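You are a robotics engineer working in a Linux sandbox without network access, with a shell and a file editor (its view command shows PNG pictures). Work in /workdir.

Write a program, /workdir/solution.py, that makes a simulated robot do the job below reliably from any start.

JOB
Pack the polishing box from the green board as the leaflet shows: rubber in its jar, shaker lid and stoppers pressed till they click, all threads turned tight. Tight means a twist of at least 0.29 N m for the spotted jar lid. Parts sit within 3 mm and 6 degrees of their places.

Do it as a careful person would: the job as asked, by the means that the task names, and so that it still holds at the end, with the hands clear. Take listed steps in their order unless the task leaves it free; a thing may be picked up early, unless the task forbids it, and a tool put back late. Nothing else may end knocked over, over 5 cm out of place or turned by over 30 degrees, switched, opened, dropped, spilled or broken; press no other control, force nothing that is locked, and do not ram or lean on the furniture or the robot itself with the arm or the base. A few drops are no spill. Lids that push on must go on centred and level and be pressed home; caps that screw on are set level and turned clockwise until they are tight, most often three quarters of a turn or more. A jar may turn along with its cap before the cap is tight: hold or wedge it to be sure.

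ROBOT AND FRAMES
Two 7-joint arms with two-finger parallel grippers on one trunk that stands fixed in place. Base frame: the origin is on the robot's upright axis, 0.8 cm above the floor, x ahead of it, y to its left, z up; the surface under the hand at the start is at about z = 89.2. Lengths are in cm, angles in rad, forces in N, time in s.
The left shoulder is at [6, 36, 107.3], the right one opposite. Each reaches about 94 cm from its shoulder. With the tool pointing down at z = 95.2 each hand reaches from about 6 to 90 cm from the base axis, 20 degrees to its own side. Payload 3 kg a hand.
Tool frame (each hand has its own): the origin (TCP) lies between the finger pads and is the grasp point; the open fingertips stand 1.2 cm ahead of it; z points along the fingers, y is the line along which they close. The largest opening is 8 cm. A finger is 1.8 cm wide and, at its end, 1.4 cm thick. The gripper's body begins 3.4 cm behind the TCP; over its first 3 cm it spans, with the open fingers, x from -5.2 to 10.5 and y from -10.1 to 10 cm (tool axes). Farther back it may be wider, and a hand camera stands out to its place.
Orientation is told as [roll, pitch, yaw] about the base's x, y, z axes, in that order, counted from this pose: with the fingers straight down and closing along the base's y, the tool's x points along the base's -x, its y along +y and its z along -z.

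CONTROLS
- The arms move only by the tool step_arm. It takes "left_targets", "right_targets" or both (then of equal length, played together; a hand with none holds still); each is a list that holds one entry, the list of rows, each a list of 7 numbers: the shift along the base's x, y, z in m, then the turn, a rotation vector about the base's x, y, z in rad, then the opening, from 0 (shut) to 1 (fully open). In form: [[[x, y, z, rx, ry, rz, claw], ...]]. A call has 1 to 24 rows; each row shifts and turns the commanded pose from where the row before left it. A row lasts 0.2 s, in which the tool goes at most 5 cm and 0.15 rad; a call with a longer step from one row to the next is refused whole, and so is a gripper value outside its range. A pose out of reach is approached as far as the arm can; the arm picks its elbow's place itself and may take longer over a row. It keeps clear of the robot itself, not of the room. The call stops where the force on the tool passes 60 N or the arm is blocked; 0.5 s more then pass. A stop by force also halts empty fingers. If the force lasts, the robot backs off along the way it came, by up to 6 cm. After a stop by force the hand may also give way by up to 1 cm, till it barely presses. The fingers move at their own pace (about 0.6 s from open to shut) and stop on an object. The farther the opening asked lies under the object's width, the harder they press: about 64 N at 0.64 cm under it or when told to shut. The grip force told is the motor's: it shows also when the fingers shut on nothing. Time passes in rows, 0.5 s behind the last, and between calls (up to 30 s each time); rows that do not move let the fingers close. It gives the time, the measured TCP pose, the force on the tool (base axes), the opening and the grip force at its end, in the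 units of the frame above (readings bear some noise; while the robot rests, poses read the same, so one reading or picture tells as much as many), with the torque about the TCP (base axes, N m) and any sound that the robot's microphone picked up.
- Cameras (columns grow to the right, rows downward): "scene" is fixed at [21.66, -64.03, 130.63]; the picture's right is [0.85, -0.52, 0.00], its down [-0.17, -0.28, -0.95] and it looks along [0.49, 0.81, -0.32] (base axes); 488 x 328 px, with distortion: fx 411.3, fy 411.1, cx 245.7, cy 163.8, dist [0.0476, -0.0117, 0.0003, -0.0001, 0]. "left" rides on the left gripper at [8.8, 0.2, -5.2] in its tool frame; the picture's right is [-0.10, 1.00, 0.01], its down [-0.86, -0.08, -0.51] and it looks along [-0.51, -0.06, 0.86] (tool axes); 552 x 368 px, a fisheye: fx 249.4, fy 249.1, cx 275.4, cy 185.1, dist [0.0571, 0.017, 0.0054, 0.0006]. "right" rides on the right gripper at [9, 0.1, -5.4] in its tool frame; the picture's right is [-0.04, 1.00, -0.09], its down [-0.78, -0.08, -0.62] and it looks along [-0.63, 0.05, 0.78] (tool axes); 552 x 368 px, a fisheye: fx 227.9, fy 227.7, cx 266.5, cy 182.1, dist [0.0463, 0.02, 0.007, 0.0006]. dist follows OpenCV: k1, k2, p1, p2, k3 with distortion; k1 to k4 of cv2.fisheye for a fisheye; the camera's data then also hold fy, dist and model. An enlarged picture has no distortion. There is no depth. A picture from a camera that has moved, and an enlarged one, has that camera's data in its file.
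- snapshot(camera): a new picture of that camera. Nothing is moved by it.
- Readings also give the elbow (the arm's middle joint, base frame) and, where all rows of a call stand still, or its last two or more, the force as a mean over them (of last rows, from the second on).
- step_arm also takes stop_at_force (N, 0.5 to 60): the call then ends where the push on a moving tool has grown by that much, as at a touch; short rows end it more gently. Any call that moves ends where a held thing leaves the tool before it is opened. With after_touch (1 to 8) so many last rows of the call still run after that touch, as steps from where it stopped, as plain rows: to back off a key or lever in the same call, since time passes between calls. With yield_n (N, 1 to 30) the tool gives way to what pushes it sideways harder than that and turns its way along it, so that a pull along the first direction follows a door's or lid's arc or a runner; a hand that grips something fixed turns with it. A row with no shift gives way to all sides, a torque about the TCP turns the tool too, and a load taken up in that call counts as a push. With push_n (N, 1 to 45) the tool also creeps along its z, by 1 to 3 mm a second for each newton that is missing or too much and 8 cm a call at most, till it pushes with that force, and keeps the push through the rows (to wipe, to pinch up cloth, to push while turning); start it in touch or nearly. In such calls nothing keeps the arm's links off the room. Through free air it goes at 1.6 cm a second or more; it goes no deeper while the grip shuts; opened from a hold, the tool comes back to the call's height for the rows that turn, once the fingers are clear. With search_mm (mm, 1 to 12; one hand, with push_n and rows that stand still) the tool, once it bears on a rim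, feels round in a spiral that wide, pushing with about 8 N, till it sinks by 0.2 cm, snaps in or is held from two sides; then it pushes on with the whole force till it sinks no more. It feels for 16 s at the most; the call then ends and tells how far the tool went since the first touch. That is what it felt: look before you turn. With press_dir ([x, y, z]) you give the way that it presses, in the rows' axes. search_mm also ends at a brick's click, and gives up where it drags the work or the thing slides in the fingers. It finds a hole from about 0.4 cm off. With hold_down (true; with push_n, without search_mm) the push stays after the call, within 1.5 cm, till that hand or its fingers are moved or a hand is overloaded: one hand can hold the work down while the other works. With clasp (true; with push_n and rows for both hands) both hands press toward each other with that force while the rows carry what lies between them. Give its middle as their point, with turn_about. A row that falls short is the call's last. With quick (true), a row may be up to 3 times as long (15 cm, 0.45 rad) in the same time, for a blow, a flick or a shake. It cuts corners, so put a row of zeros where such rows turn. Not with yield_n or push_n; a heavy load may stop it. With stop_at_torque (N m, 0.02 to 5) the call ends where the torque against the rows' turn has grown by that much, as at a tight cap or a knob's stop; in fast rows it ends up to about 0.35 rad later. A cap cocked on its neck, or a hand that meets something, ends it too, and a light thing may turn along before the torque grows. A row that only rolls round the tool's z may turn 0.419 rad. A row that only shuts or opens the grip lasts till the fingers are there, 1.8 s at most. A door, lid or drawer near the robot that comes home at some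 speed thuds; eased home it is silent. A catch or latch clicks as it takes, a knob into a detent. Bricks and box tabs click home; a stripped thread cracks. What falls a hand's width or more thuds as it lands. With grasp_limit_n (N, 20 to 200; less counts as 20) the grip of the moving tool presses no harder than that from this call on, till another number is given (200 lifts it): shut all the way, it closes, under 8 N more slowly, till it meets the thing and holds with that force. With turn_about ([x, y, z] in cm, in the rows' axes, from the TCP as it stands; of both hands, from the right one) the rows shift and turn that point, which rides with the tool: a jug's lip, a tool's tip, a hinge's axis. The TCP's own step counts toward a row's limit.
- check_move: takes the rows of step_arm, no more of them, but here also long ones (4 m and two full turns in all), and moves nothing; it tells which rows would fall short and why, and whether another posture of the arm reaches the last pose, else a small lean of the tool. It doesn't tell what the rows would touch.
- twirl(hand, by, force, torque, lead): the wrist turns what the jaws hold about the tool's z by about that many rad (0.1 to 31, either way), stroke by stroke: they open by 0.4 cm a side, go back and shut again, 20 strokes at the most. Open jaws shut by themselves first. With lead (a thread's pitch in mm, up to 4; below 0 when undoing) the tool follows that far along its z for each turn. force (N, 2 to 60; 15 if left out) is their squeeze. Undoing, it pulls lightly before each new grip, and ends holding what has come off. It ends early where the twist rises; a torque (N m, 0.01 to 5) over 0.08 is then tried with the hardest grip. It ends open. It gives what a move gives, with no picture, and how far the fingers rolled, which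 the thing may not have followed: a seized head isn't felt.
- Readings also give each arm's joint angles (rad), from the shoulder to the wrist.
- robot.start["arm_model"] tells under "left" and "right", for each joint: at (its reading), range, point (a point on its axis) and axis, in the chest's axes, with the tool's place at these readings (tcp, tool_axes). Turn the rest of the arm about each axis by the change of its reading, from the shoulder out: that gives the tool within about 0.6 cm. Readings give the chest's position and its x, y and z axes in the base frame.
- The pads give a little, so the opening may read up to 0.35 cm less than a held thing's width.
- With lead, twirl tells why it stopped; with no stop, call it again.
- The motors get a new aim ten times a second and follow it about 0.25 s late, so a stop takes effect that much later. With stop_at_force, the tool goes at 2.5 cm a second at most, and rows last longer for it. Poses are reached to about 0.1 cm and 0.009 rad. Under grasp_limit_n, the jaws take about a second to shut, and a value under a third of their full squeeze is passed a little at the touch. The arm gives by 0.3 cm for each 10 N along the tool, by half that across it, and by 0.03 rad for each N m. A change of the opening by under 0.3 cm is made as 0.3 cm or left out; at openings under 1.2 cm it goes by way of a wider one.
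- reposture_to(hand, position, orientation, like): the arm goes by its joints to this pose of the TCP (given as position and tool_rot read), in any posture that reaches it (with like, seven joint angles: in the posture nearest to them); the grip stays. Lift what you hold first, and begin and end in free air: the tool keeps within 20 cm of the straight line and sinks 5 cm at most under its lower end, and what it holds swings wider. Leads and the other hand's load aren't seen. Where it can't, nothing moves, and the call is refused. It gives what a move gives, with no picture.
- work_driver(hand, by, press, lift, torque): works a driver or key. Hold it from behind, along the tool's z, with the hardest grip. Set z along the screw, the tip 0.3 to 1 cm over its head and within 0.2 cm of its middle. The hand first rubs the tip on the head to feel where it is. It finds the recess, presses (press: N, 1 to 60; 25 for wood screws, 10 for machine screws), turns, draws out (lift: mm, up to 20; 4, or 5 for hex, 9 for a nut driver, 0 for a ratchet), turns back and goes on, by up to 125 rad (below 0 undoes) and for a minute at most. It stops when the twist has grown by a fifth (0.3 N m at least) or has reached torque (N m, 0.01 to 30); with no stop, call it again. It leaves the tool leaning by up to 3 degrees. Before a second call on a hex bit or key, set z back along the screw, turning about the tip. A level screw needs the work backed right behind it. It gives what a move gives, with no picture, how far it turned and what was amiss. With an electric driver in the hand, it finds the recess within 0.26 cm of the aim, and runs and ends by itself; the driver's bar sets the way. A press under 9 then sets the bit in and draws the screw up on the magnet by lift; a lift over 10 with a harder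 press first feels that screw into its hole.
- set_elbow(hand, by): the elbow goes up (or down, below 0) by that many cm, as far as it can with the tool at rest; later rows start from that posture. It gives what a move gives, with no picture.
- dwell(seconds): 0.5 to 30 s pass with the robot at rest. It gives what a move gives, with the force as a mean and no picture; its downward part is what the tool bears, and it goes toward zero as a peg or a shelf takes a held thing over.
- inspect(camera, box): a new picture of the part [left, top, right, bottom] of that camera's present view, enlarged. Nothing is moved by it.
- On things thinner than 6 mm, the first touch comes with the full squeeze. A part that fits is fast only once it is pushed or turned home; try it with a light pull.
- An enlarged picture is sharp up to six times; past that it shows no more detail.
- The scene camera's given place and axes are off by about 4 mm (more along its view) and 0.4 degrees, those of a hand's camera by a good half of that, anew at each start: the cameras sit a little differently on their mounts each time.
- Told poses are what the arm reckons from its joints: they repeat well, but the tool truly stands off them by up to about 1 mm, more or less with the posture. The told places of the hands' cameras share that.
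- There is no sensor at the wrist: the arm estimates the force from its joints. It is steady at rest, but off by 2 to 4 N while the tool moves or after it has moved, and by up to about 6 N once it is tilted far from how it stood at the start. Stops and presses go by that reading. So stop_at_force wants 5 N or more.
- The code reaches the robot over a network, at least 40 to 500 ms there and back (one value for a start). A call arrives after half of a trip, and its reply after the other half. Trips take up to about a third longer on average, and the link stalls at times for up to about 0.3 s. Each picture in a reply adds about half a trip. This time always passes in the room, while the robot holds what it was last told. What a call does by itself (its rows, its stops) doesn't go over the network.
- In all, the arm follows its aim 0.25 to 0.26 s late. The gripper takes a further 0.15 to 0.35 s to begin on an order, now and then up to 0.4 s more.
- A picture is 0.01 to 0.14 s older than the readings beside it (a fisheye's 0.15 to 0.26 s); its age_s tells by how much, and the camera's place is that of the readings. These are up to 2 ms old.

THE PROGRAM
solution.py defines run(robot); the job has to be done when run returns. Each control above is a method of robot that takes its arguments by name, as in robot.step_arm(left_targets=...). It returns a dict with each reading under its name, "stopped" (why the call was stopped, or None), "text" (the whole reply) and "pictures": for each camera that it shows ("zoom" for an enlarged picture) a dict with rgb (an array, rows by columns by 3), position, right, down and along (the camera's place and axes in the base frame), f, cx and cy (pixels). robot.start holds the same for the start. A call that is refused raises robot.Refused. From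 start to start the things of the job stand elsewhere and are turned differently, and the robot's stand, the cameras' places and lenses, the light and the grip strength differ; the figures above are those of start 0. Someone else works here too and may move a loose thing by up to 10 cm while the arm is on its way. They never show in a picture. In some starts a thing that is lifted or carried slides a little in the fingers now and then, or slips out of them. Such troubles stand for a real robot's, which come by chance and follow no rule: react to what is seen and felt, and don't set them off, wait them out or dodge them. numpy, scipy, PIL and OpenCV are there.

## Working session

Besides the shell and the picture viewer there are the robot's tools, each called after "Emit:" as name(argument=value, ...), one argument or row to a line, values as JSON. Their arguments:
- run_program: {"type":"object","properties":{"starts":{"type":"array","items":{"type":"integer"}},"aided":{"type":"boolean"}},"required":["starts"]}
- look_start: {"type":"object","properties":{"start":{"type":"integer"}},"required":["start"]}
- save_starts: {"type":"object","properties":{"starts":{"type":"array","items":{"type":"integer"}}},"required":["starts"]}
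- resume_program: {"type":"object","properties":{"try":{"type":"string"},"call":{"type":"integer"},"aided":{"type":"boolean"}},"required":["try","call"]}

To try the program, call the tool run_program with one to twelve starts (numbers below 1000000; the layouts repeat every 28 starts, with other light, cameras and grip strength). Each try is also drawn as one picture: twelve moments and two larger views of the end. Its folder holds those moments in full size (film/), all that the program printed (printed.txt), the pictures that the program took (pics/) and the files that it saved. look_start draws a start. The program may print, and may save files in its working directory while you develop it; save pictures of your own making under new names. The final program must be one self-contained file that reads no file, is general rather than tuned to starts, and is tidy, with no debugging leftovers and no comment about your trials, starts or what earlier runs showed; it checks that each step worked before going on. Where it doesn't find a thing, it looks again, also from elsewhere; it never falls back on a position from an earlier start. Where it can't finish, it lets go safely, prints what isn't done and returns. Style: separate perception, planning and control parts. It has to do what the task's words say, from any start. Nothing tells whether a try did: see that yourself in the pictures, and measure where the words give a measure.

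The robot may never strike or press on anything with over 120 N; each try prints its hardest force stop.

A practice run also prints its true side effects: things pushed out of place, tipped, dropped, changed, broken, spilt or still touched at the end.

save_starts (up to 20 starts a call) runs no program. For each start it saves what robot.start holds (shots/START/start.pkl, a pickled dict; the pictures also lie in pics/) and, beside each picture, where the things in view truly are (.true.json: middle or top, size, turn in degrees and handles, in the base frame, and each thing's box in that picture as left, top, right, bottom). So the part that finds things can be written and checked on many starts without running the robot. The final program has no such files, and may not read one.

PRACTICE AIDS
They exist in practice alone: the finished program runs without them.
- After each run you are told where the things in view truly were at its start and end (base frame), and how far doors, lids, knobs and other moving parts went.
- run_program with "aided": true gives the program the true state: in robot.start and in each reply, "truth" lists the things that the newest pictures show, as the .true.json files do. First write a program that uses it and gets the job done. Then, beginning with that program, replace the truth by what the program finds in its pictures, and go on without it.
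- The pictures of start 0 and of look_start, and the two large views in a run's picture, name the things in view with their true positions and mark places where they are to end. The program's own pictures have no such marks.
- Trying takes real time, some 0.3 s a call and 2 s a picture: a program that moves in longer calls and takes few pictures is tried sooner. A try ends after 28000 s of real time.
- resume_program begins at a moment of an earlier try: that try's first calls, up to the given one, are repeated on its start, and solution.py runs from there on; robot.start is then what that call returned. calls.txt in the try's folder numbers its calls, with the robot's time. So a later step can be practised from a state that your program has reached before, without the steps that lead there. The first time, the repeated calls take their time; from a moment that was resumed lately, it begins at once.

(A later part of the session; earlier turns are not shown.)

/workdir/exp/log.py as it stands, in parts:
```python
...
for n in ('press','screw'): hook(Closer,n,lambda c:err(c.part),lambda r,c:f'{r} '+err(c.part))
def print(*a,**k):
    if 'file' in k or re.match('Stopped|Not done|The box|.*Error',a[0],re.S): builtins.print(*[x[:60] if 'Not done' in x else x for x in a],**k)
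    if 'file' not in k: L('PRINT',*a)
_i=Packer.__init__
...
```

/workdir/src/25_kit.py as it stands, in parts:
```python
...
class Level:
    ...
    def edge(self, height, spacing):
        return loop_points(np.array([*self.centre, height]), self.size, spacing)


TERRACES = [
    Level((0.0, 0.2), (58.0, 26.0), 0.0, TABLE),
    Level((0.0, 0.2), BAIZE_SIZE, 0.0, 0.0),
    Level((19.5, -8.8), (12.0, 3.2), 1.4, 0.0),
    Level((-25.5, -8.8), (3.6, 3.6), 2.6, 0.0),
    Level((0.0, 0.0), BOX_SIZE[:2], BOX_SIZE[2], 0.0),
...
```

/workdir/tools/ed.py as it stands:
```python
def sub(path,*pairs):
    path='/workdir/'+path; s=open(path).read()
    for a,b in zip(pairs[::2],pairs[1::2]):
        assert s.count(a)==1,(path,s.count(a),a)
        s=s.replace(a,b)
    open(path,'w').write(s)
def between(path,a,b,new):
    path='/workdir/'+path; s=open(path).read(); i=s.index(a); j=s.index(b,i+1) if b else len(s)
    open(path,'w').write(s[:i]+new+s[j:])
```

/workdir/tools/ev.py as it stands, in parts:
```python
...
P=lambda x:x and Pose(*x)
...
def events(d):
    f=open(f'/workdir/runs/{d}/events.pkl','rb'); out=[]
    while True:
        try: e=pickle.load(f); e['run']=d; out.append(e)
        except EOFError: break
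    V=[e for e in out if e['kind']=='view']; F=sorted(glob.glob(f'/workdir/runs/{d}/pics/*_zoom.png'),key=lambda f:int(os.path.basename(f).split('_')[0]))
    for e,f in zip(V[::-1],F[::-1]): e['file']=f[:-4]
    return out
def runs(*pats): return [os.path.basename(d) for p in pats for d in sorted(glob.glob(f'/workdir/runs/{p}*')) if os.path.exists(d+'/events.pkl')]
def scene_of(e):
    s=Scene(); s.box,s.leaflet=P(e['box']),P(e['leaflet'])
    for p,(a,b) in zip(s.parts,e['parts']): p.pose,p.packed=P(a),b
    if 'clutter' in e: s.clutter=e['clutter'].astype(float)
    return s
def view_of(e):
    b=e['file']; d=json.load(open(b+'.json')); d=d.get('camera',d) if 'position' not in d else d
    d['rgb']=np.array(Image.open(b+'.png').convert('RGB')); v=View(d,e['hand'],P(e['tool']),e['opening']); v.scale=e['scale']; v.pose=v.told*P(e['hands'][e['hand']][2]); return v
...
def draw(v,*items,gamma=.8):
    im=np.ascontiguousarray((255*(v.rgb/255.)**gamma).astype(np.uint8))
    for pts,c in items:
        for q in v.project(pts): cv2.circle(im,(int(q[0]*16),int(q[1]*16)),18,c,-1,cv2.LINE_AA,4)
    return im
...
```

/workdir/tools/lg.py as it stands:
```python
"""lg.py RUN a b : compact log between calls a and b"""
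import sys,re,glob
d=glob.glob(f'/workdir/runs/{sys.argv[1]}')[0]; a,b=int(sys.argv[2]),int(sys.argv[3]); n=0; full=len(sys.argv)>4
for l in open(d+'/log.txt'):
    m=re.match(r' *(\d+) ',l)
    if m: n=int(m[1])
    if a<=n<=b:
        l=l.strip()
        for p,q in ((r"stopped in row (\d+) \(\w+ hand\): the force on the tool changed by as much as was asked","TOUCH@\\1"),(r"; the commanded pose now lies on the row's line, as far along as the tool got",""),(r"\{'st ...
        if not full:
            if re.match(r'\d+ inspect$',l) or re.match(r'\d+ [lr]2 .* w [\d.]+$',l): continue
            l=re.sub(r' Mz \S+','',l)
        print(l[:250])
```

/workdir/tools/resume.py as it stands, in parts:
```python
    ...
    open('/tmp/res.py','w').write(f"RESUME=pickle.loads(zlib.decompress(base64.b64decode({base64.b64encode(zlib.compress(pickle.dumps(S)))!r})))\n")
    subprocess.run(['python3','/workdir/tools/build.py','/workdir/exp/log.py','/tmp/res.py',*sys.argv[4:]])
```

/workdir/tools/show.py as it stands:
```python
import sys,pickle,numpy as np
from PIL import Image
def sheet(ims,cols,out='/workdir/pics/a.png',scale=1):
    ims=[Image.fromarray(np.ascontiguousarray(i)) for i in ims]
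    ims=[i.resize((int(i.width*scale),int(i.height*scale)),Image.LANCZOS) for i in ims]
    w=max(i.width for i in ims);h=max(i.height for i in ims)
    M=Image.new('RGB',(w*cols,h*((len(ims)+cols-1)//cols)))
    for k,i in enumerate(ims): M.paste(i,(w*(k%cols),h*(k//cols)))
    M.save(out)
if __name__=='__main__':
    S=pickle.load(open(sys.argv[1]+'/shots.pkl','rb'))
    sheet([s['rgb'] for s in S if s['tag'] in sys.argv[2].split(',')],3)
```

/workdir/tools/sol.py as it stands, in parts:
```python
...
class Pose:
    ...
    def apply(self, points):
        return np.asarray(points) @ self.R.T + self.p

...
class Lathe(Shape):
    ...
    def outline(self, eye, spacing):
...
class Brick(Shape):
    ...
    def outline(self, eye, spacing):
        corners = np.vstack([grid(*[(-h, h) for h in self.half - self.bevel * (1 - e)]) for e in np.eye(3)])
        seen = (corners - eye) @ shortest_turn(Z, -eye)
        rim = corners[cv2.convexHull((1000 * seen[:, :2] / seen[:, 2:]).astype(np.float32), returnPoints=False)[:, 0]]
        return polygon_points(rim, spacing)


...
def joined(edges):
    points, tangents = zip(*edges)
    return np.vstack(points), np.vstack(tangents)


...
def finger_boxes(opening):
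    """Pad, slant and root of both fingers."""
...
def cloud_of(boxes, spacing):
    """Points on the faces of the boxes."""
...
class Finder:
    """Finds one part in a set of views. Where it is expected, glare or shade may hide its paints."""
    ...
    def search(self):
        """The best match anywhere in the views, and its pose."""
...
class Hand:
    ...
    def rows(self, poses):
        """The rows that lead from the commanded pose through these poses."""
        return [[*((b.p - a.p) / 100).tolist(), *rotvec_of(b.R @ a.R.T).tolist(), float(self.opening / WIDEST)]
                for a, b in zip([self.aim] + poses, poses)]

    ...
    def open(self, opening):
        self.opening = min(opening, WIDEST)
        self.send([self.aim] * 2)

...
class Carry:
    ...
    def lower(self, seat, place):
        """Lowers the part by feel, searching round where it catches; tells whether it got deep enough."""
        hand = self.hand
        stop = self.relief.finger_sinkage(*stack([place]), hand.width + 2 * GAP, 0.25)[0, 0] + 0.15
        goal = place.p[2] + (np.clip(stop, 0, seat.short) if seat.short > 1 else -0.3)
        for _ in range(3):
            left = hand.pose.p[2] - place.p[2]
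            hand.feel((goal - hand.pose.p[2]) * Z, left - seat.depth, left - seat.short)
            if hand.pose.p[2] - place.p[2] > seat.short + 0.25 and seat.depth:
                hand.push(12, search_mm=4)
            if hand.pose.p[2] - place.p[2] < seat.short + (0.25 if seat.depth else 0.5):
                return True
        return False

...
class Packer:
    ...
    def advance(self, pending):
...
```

```bash
cd /workdir && ./py - <<'EOF'
from ed import *
sub('exp/log.py',"def print(*a,**k):\n","def print(*a,**k):\n    a=[str(x) for x in a]\n")
EOF
for s in 1 4 5 6; do cat runs/018_start$s/screw.txt; done; cat > tools/sm.py <<'EOF'
"""sm.py RUNS: one line a carry"""
import sys,re,glob
for p in sys.argv[1:]:
  for d in sorted(glob.glob(f'/workdir/runs/{p}*')):
    print('==',d[14:]); rows=[]; n=0
    for l in open(d+'/log.txt'):
        if m:=re.search(r'> advance.* call (\d+)',l): n=m[1]
        elif m:=re.search(r'> run (.*?):.* (left|right) leans (\[.*?\]) w (\S+) .*cost (\S+) .* (SEAT|rest)',l): rows.append([f"{n} {m[1].split()[-1] if 'bottle' not in m[1] else m[1].split()[0]} {m[2][0]}{m[3].replace(' ','')}{'' if m[6]=='SEAT' else ' rest'}",''])
        elif not rows:
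            if m:=re.search(r'> locate (.*?):',l): print(' doubt',m[1],end=';')
        elif m:=re.search(r'< lower (\w+) left (\S+)',l): rows[-1][1]+=f' F{m[2]}' if m[1]=='False' else ''
        elif 'search_mm' in l: rows[-1][1]+='s'
        elif 'left the tool' in l: rows[-1][1]+=' SLIP'
        elif m:=re.search(r'PRINT (.*)',l): rows[-1][1]+=' !'+re.sub('the |; looking again','',m[1])[:60]
        elif 'Traceback' in l: rows[-1][1]+=' CRASH'
        elif m:=re.search(r'heard: (?!snap)(\w+)',l): rows[-1][1]+=' '+m[1]
    print(' | '.join(a+b if b or 'rest' in a else '.' for a,b in rows), '|', l.strip()[:30])
EOF
python3 tools/sm.py 018
```

```text
grip 59.4 left
20:53d -0.01/3  20:107d 0.07/3  20:162d 0.07/3  20:216d 0.06/4  20:256d 0.15/6  
20:256d 0.24/2  20:256d 0.18/3  28:259d 0.28/8  36:261d 0.12/3  45:270d 0.34/10  w8:269d 0.32/7  :269d 0.32/4  w16:269d 0.27/13  :270d 0.26/13  w24:269d 0.49/20  :269d 0.40/20  
w0 -0.06+0.2 STOP0.05:269d 0.17/3  w0 -0.25+0.3 STOP0.02:269d 0.10/4  w0 -0.09+0.4:269d 0.18/2  w0 -0.12+0.5:270d 0.29/7  w0 -0.19+0.6:269d 0.17/6  w0 -0.20+0.7:269d 0.14/4  
w22 0.04+0.2 STOP0.01:270d 0.11/2  w22 0.03+0.3 STOP0.20:269d -0.02/1  w22 -0.29+0.4 STOP0.04:269d 0.10/3  w22 -0.03+0.5:269d 0.44/17  w22 -0.07+0.6:269d 0.29/15  w22 -0.11+0.7:269d 0.32/21  
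box [62.8, -2.2, 92.7] [63.43, -0.75, 90.3]
grip 60.9 left
20:52d -0.11/4  20:107d -0.18/3  20:160d -0.06/1  20:213d -0.12/2  20:246d -0.01/1  
20:246d 0.07/2  20:246d -0.09/1  28:249d -0.05/3  36:253d 0.01/5  45:257d 0.16/7  w8:258d 0.14/8  :259d 0.04/6  w16:261d -0.02/15  :263d 0.20/11  w24:270d 0.27/22  :269d 0.38/21  
w0 -0.29+0.2 STOP0.01:270d -0.05/0  w0 -0.14+0.3:270d 0.09/2  w0 -0.27+0.4:269d 0.17/3  w0 -0.13+0.5:270d 0.04/3  w0 -0.28+0.6:269d 0.05/3  w0 -0.30+0.7:270d 0.16/5  
w22 -0.20+0.2 STOP0.01:270d -0.17/3  w22 -0.29+0.3 STOP0.02:270d -0.27/4  w22 -0.37+0.4 STOP0.16:270d -0.20/3  w22 -0.30+0.5 STOP0.42:270d 0.01/4  w22 -0.07+0.6:270d 0.14/20  w22 -0.21+0.7:270d 0.31/20  
box [71.8, -10.1, 93.2] [71.53, -9.55, 90.75]
grip 51.9 left
20:54d 0.16/3  20:109d 0.03/4  20:162d 0.20/4  20:216d 0.11/3  20:247d 0.23/6  
20:248d 0.24/4  20:248d 0.08/2  28:253d 0.47/4  36:261d 0.25/5  45:260d 0.47/8  w8:260d 0.36/6  :260d 0.56/7  w16:261d 0.38/11  :261d 0.46/13  w24:261d 0.56/23  :261d 0.38/20  
w0 0.05+0.2 STOP0.07:261d 0.04/1  w0 -0.07+0.3 STOP0.01:261d 0.11/4  w0 0.03+0.4:260d 0.17/2  w0 -0.14+0.5 STOP0.12:260d -0.06/4  w0 0.02+0.6:261d 0.42/4  w0 -0.01+0.7:260d 0.30/4  
w22 0.08+0.2 STOP0.04:260d 0.19/3  w22 0.14+0.3 STOP0.01:261d 0.05/4  w22 0.00+0.4 STOP0.03:260d 0.08/3  w22 0.06+0.5 STOP0.04:261d 0.08/4  w22 0.08+0.6:260d 0.44/22  w22 -0.03+0.7 STOP0.18:261d 0.17/4  
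box [57.5, -10.3, 93.3] [57.34, -9.56, 90.82]
grip 57.0 left
20:52d -0.03/1  20:106d 0.03/3  20:161d -0.04/2  20:215d -0.17/2  20:250d 0.07/4  
20:255d 0.04/3  20:255d 0.05/2  28:258d 0.19/3  36:266d 0.14/5  45:269d 0.13/6  w8:269d 0.30/6  :270d 0.19/4  w16:270d 0.50/13  :270d 0.28/13  w24:270d 0.36/20  :270d 0.52/21  
w0 -0.04+0.2 STOP0.19:269d -0.02/1  w0 -0.14+0.3 STOP0.09:270d -0.01/4  w0 -0.17+0.4:269d 0.11/4  w0 -0.18+0.5:270d 0.22/4  w0 -0.09+0.6:269d -0.01/1  w0 -0.35+0.7:269d 0.34/4  
w22 -0.16+0.2 STOP0.02:270d -0.14/1  w22 -0.34+0.3 STOP0.02:270d -0.20/4  w22 -0.19+0.4 STOP0.03:269d -0.13/3  w22 -0.09+0.5 STOP0.04:270d 0.01/3  w22 0.01+0.6:269d 0.39/19  w22 -0.07+0.7 STOP0.13:269d 0.10/4  
box [75.2, 8.7, 94.1] [75.1, 9.2, 91.63]
== 018_start0
. | 75 rubber l[0,0] !Stopped: no way was found to fetch spotted jar lid. !Not done: spotted jar lid, shaker, shaker lid, shellac | END 96 205.9 cpu 34.546946132
== 018_start1
 doubt rubber;. | . | 99 lid l[11,23]s | 281 shaker l[-7,-8]sss F1.91sss F1.91sss F1.94 !shaker did not go into its place | 352 shaker l[15,15]sss F1.74sss F1.72sss F1.72 !shaker did not go into its place | 427 shaker l[15,15]sss F1.98sss F1.85sss F1.79 !shaker did not go into its place | 497 shaker l[15,15]sss F1.99sss F1.78sss F1.82 !shaker did not go into its place | 569 shaker l[15,15]sss F1.85sss F1.87sss F1.86 !shaker did not go into its place | 637 shaker l[15,15]sss F1.73sss F1.79sss F1.85 !shaker did not go into its place | 706 shaker l[15,15]sss F2.01sss F1.79sss F1.80 !shaker did not go into its place !Stopped: too many setbacks. !Not done: shaker, shaker lid, shellac stick, cork bloc | END 781 2270.1 cpu 80.93826953
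== 018_start3
. | 69 rubber l[0,0] !left arm stopped on its way | 100 rubber l[0,0,45,-45] rest CRASH !.py", line 2139, in advance | END 105 201.9 cpu 41.660210995
== 018_start4
 doubt rubber; doubt stopper;69 jar l[8,8]s | 90 rubber l[-10,0,45,-45] rest | 136 rubber r[45,-45]s | 165 lid l[0,0]s | 324 shaker r[15,15]s | . | 383 stick r[10,8,45,-45] rest CRASH !.py", line 2139, in advance | END 390 740.4 cpu 76.408786281
== 018_start5
 doubt stopper;. | . | 106 lid l[5,-8]s | 278 shaker l[15,15]sss F1.81sss F1.72sss F1.66 !shaker did not go into its place | 347 shaker l[15,15]sss F1.67sss F1.78ss | 395 lid l[0,0]s !shaker lid did not go home | 431 stick l[7,8,45,-45] rest | 460 stick l[7,7,45,-45] rest | 504 stick l[45,-45]sss F1.96ss | 547 block r[15,15]s | 570 polish r[7,8]s | 591 spirit r[7,8]sss F3.39sss F3.38sss F3.26 !spirit bottle did not go into its place | 655 spirit r[8,8]ss | 680 oil r[8,8]s | 702 stopper l[7,8]ss | 735 stopper l[3,-8]s !stopper of spirit bottle did not go home | 767 stopper l[0,0]s !stopper of oil bottle did not go home | 805 brush r[0,0] CRASH !.py", line 2139, in advance | END 813 2121.4 cpu 88.01356534
== 018_start6
. | . | . | . | . | 304 stick l[-4,0,45,-45] rest !fingers did not get round shellac stick | 322 stick r[0,0,45,-45] rest !fingers did not get round shellac stick | 337 stick r[0,0,45,-45] rest !fingers did not get round shellac stick | 352 stick r[0,0,45,-45] rest !fingers did not get round shellac stick | 368 stick r[0,0,45,-45] rest !fingers did not get round shellac stick | 384 stick r[0,0,45,-45] rest !fingers did not get round shellac stick | 400 stick r[0,0,45,-45] rest !fingers did not get round shellac stick !Stopped: too many setbacks. !Not done: shellac stick, cork block, polish bottle, sp | END 418 725.2 cpu 68.873447107
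```

```bash
cd /workdir && python3 tools/lg.py 018_start6 322 332; python3 tools/lg.py 018_start3 69 90; python3 tools/lg.py 018_start0 92 96 | cut -c1-200;  python3 tools/lg.py 018_start4 92 165 | grep -E "^[<>]|search|sf" | cut -c1-170
```

```text
< locate shellac stick: [66.67,-7.88,92.26] tilt 90 err [-0.03,-0.08,0.06] tt 90
> advance =========== [shellac stick] call 322 t 575 cpu 44
> run shellac stick: [66.67,-7.88,92.26] tilt 90 err [-0.03,-0.08,0.06] tt 90 right leans [0,0,45,-45] w 6 at [0,-1.3,0] cost 6.4 to [56.09,11.12,91.08] rest
324 r11 [66.69,-7.94,107.29] [0,-0.01,-0.36] F [1,2,2] w 6.81
326 r8 [66.72,-7.92,95.32] [0,-0.01,-0.36] F [0,3,1] w 6.81
328 r11 [66.72,-7.95,94.51] [0.01,-0.01,-0.36] F [-1,1,3] w 6.81 sf TOUCH@5
! take the fingers did not get round the shellac stick
! run the fingers did not get round the shellac stick
PRINT the fingers did not get round the shellac stick; looking again
> locate shellac stick: [66.7,-7.91,92.26] tilt 90 err [0,-0.11,0.06] tt 90
330 r19 [71.04,-15.4,113.62] [0,0.5,-1.05] F [2,2,2] w 0
< confirm 1.20 jar: [66.26,4.8,97.46] tilt 0 err [0.06,-0.1,-0.04] tt 0
> advance =========== [rubber] call 69 t 143 cpu 31
> run rubber: [76.97,29.44,93.4] tilt 0 err [0.17,0.14,-0.1] tt 0 left leans [0,0] w 2.76 at [0,0,2.95] cost 3.8 to [66.28,4.88,97.15] SEAT
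71 l14 [76.92,29.4,107.44] [0,0,-0.52] F [0,0,-1] w 5.76
73 l7 [76.96,29.41,98.52] [0,0,-0.52] F [1,1,0] w 5.76
76 l14 [76.82,29.54,96.4] [0,0,-0.52] F [-1,0,-1] w 5.76 sf
77 l3 [76.79,29.45,96.34] [0,0,-0.53] F [0,2,-1] w 2.86 {grasp_limit_n: 25}
< take rubber: [76.85,29.49,93.42] tilt 0 err [0.05,0.19,-0.08] tt 0
78 l6 [76.81,29.48,98.89] [0,0,-0.53] F [0,0,-2] w 2.75   rubber@[76.8,29.4,96] y159 t0
< regard rubber: [78.66,28.37,96.59] tilt 50 err [1.86,-1.03,0.59] tt 0 match 0.89
80 l20 [62.21,7.66,109.11] [0,0.88,-1.17] F [-1,-1,-2] w 2.75  left hand out of reach,approached as far as the arm can: row 16 (row 16: the arm is stretched; short by 1.7 cm and 0 rad) rubber@[61.3,9.6,107.2] y127 t50
> set_aside
< regard rubber: [62.01,7.96,105.91] tilt 0 err [0.71,-1.64,-1.39] tt 50 match 0.47
82 l11 [49.33,0.47,99.07] [0,0.88,-0.88] F [-2,-1,-2] w 2.75   rubber@[47.9,2.1,97.2] y144 t50
< regard rubber: [49.07,0.68,95.87] tilt 0 err [1.17,-1.42,-1.33] tt 50 match 0.61
< sighted_place [0,0,0]
84 l5 [49.32,0.42,97.49] [0,0.88,-0.88] F [2,-1,-1] w 2.75   rubber@[47.9,2,95.6] y144 t50
< regard rubber: [49.06,0.62,93.44] tilt 0 err [1.16,-1.38,-2.16] tt 50 match 0.72
< sighted_place [0,0,0]
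86 l3 [49.32,0.45,98.41] [-0.01,0.88,-0.89] F [-1,0,-2] w 2.75   rubber@[47.8,2,96.5] y144 t50
< regard rubber: [48.99,0.63,94.36] tilt 0 err [1.19,-1.37,-2.14] tt 50 match 0.69
< sighted_place [0,0,0]
> lower [49.31,0.47,97.47]
88 l8 [49.32,0.45,97.1] [-0.01,0.88,-0.89] F [-1,0,-1] w 2.75 sf  rubber@[47.8,2.1,95.2] y144 t50
< lower True left -0.37
89 l2 [49.32,0.45,97.11] [-0.01,0.88,-0.89] F [-1,-1,0] w 4.74   rubber@[49.2,0.6,92.4] y-138 t90
90 l3 [49.3,0.44,99.19] [-0.01,0.88,-0.89] F [-1,2,-2] w 4.74
92 l2 [66.29,22.92,100.76] [0,0,-0.93] F [0,-1,2] w 4.55   rubber@[66.4,22.6,95.8] y177 t0
93 l3 [66.27,22.93,102.86] [0,0,-0.93] F [-1,-1,0] w 4.55
< run rubber: [66.46,22.52,95.66] tilt 0 err [0.06,-0.08,-0.14] tt 0
< confirm 0.01 rubber: [66.43,22.51,95.63] tilt 0 err [0.03,-0.09,-0.17] tt 0
> advance =========== [spotted jar lid] call 95 t 200 cpu 34
! advance no way was found to fetch the spotted jar lid
PRINT Stopped: no way was found to fetch the spotted jar lid.
96 l20 [38.02,52.07,122.38] [0,-0.01,0] F [-1,1,-2] w 4.55
PRINT Not done: spotted jar lid,shaker,shaker lid,shellac
END 96 205.9 cpu 34.546946132
97 l18 [80.98,30.95,91.74] [-0.17,-0.01,-1.76] F [1,1,0] w 5.81 sf
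< take rubber: [80.37,28.47,91.43] tilt 90 err [-0.23,0.47,0.33] tt 88
< regard rubber: [79.98,28.48,101.21] tilt 90 err [-0.12,0.38,0.31] tt 88 match 0.07
< regard rubber: [48.19,10.31,93.66] tilt 90 err [-0.31,-0.09,0.26] tt 87 match 0.14
< sighted_place [0,0,0]
< regard rubber: [48.19,10.27,92.15] tilt 90 err [-0.41,-0.03,0.25] tt 87 match 0.12
< sighted_place [0,0,0]
> lower [46,11.55,91.55]
106 l9 [46,11.5,91.71] [0,-0.01,-0.52] F [0,0,1] w 2.61 sf TOUCH@7 rubber@[48.6,10.3,91.2] y55 t89
< lower True left 0.16
< run rubber: [48.2,10.28,91.2] tilt 90 err [-0.7,-0.42,0.1] tt 88
> locate rubber: [48.2,10.28,91.2] tilt 90 err [-0.7,-0.42,0.1] tt 88
< locate rubber: [48.78,10.49,91.2] tilt 90 err [-0.12,-0.21,0.1] tt 88
> advance =========== [rubber] call 136 t 260 cpu 64
> run rubber: [48.78,10.49,91.2] tilt 90 err [-0.12,-0.21,0.1] tt 88 right leans [45,-45] w 2.76 at [-0.25,0,3.15] cost 5.3 to [66.39,-3.23,95.98] SEAT
145 r18 [45.96,12.13,91.39] [0,0.79,2.61] F [0,0,1] w 5.74 sf
< take rubber: [48.74,10.56,91.19] tilt 90 err [-0.16,-0.14,0.09] tt 88
< regard rubber: [48.64,10.52,92.36] tilt 77 err [-0.26,-0.28,-1.14] tt 88 match 0.67
< regard rubber: [66.25,-3.3,104.8] tilt 0 err [-1.05,0.6,-0.1] tt 12 match 0.29
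< sighted_place [0.03,-0.09,0]
< regard rubber: [66.78,-3.8,103.39] tilt 10 err [-0.62,0.1,-0.21] tt 12 match 0.47
< sighted_place [0.04,-0.06,0]
< regard rubber: [66.41,-3.25,103.39] tilt 0 err [-0.59,0.15,-0.11] tt 4 match 0.24
< sighted_place [0.02,-0.09,0]
> lower [66.93,-3.76,99.31]
160 r23 [66.95,-3.77,105.23] [-0.01,-0.72,2.3] F [0,-1,1] w 2.57 sf TOUCH@11 jar@[66.6,-3.4,96.5] y81 t8 rubber@[67.3,-3.7,102] y-3 t10
161 r4 [66.45,-3.81,101.17] [-0.01,-0.73,2.33] F [1,0,8] w 2.57 {push_n: 12,search_mm: 4} went: [-0.52,-0.04,-0.03] jar@[66.4,-3.2,96.3] y82 t0 rubber@[66.5,-3.5,97.9] y-
< lower True left 1.86
< run rubber: [66.41,-3.32,95.98] tilt 0 err [0.01,-0.02,-0.02] tt 0
< confirm 0.10 rubber: [66.38,-3.31,96.06] tilt 1 err [-0.02,-0.01,0.06] tt 0
> advance =========== [spotted jar lid] call 165 t 332 cpu 67
```

```bash
cd /workdir && cat > /tmp/a.py <<'EOF'
from ev import *
ims=[]
for d in runs('017','018'):
    E=events(d); V=[e for e in E if e['kind']=='view' and 'regard' in e['stack'] and e['part']==10]
    for e in V[:1]+([V[2],V[3],V[5]] if d=='018_start4' else []) if d not in('018_start0','018_start1') else V[-1:]*(d[-1]=='0'):
        s=scene_of(e); v=view_of(e); p=s.parts[10]; ims.append(draw(v,(Finder(s,p,[v]).outline(v,v.tool*P(e['held']))[0],(0,255,0)),gamma=.6))
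e=[e for e in events('018_start6') if e['n']==327][0]; s=scene_of(e); v=view_of(e)
ims.append(draw(v,(s.box.apply(joined(a.edge(a.height,.3) for a in TERRACES)[0]),(0,255,0)),(np.array([66.72,-7.95,94.51])+cloud_of(finger_boxes(6.81)[:2],.3)[lambda:0 if 0 else slice(None)]@v.tool.R.T if 0 else np.array([66.72,-7.95,94.51])+np.array([q for q in cloud_of(finger_boxes(6.81)[:2],.3) if q[2]>1.1])@v.tool.R.T,(255,0,0))))
sheet(ims,4,scale=.75)
EOF
./py /tmp/a.py
```

```text
(no output)
```

View /workdir/pics/a.png

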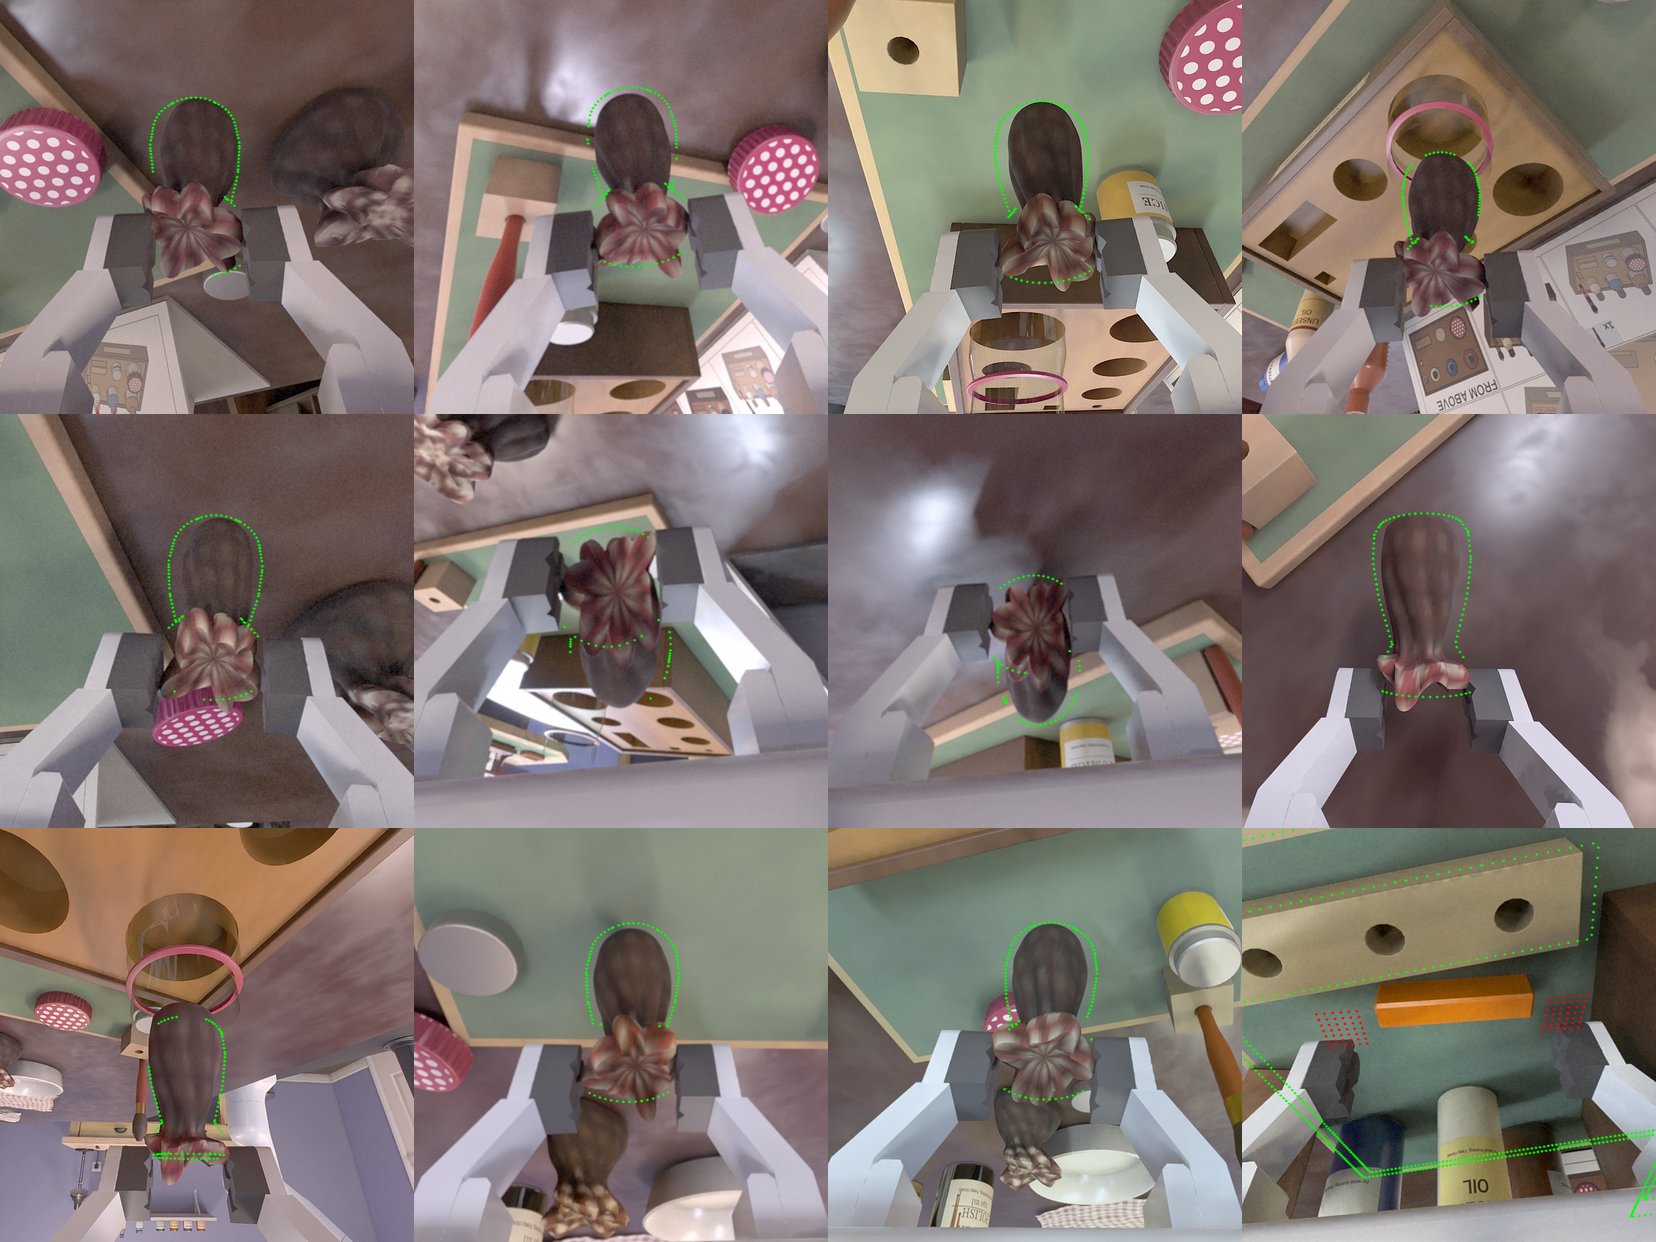

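```bash
cd /workdir && grep -n "TERRACES\|HOLES\|scene\.box\|self\.box\|fixed_edges" src/*.py | cut -c1-150 | grep -v "^src/2[58]"
```

```text
src/40_parts.py:21:def fixed_edges(view, box):
src/40_parts.py:24:        edges = [area.edge(area.rim, 0.05) for area in TERRACES + HOLES] + [area.edge(area.height, 0.05) for area in TERRACES]
src/40_parts.py:46:        seen = self.shown(view, points) & (sample(fixed_edges(view, self.scene.box), view.project(points)) == 0)
src/40_parts.py:107:        sources = [(self.hole_guesses(), len(HOLES))]
src/40_parts.py:125:        spots = [np.c_[places, np.full(len(places), TABLE)][~TERRACES[0].covers(1.08 * places)]]
src/40_parts.py:127:                  for area in TERRACES[:1] + TERRACES[2:4] + TERRACES[5:]]
src/40_parts.py:128:        spots = self.scene.box.apply(np.vstack(spots))
src/40_parts.py:144:            edges = edge_map(view, 1).max(0) / 255 * free * (1 - cv2.dilate(fixed_edges(view, self.scene.box), disc(1)))
src/40_parts.py:177:        for hole in HOLES:
src/40_parts.py:178:            pose = self.scene.box * Pose([*hole.centre, hole.height + self.kind.shape.height / 2])
src/40_parts.py:255:    edges = joined([pocket_edges(sorted(empty), 0.15), *(area.edge(BOX_SIZE[2], 0.4) for area in TERRACES[-2:])])
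src/40_parts.py:257:    box, match = fit_drawing(scene.box, *edges, [view], reaches, 0.005, scene.hides)
src/40_parts.py:258:    return (box if match > 0.4 else scene.box) * seat.step.place
src/45_clutter.py:25:    heights = scene.box.p[2] + steps(TABLE, 16, 0.3)
src/45_clutter.py:32:    explained = view.stencil(known, 0.7) | cv2.dilate(fixed_edges(view, scene.box), disc(0.5 * view.scale))
src/55_relief.py:10:        self.frame = scene.box
src/55_relief.py:16:        for area in TERRACES:
src/58_plan.py:159:        place = self.scene.box.local(pose.p - shape.lift(pose.R) * Z)
src/58_plan.py:160:        return Seat(pose, max([0] + [hole.rim - place[2] for hole in HOLES if hole.covers(place[:2])]))
src/58_plan.py:179:            spots.append(self.scene.box.apply(np.c_[places, np.full(len(places), height)]))
src/58_plan.py:183:            low = reserved[reserved[:, 2] < self.scene.box.p[2] + 2 * shape.lift(rest) + 2]
src/72_lookout.py:19:            hand.lens_offset, scene.box = calibrate(views, scene.box)
src/72_lookout.py:20:            areas.append(self.view_area(scene.box.apply([-26 * hand.model.side, 2 * hand.model.side, 0]), name))
src/72_lookout.py:51:        box = self.scene.box
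src/72_lookout.py:59:        middle = self.scene.box.apply(DECK * Z)
src/72_lookout.py:68:        return [self.body.look(hand, middle, radius, distance, self.scene.box.R @ sight) for sight in sights]
src/72_lookout.py:81:        for middle in last + [self.scene.box.apply([*place, 0]) for place in self.OUTSKIRTS]:
src/76_finish.py:51:                wedge = 0.06 * self.scene.box.R[:, 0] * (turned > 6.5 and norm(hand.force[:2]) < 13)
src/78_job.py:27:            seat = Seat(self.scene.box * step.place, step.depth, step.short, step)
```

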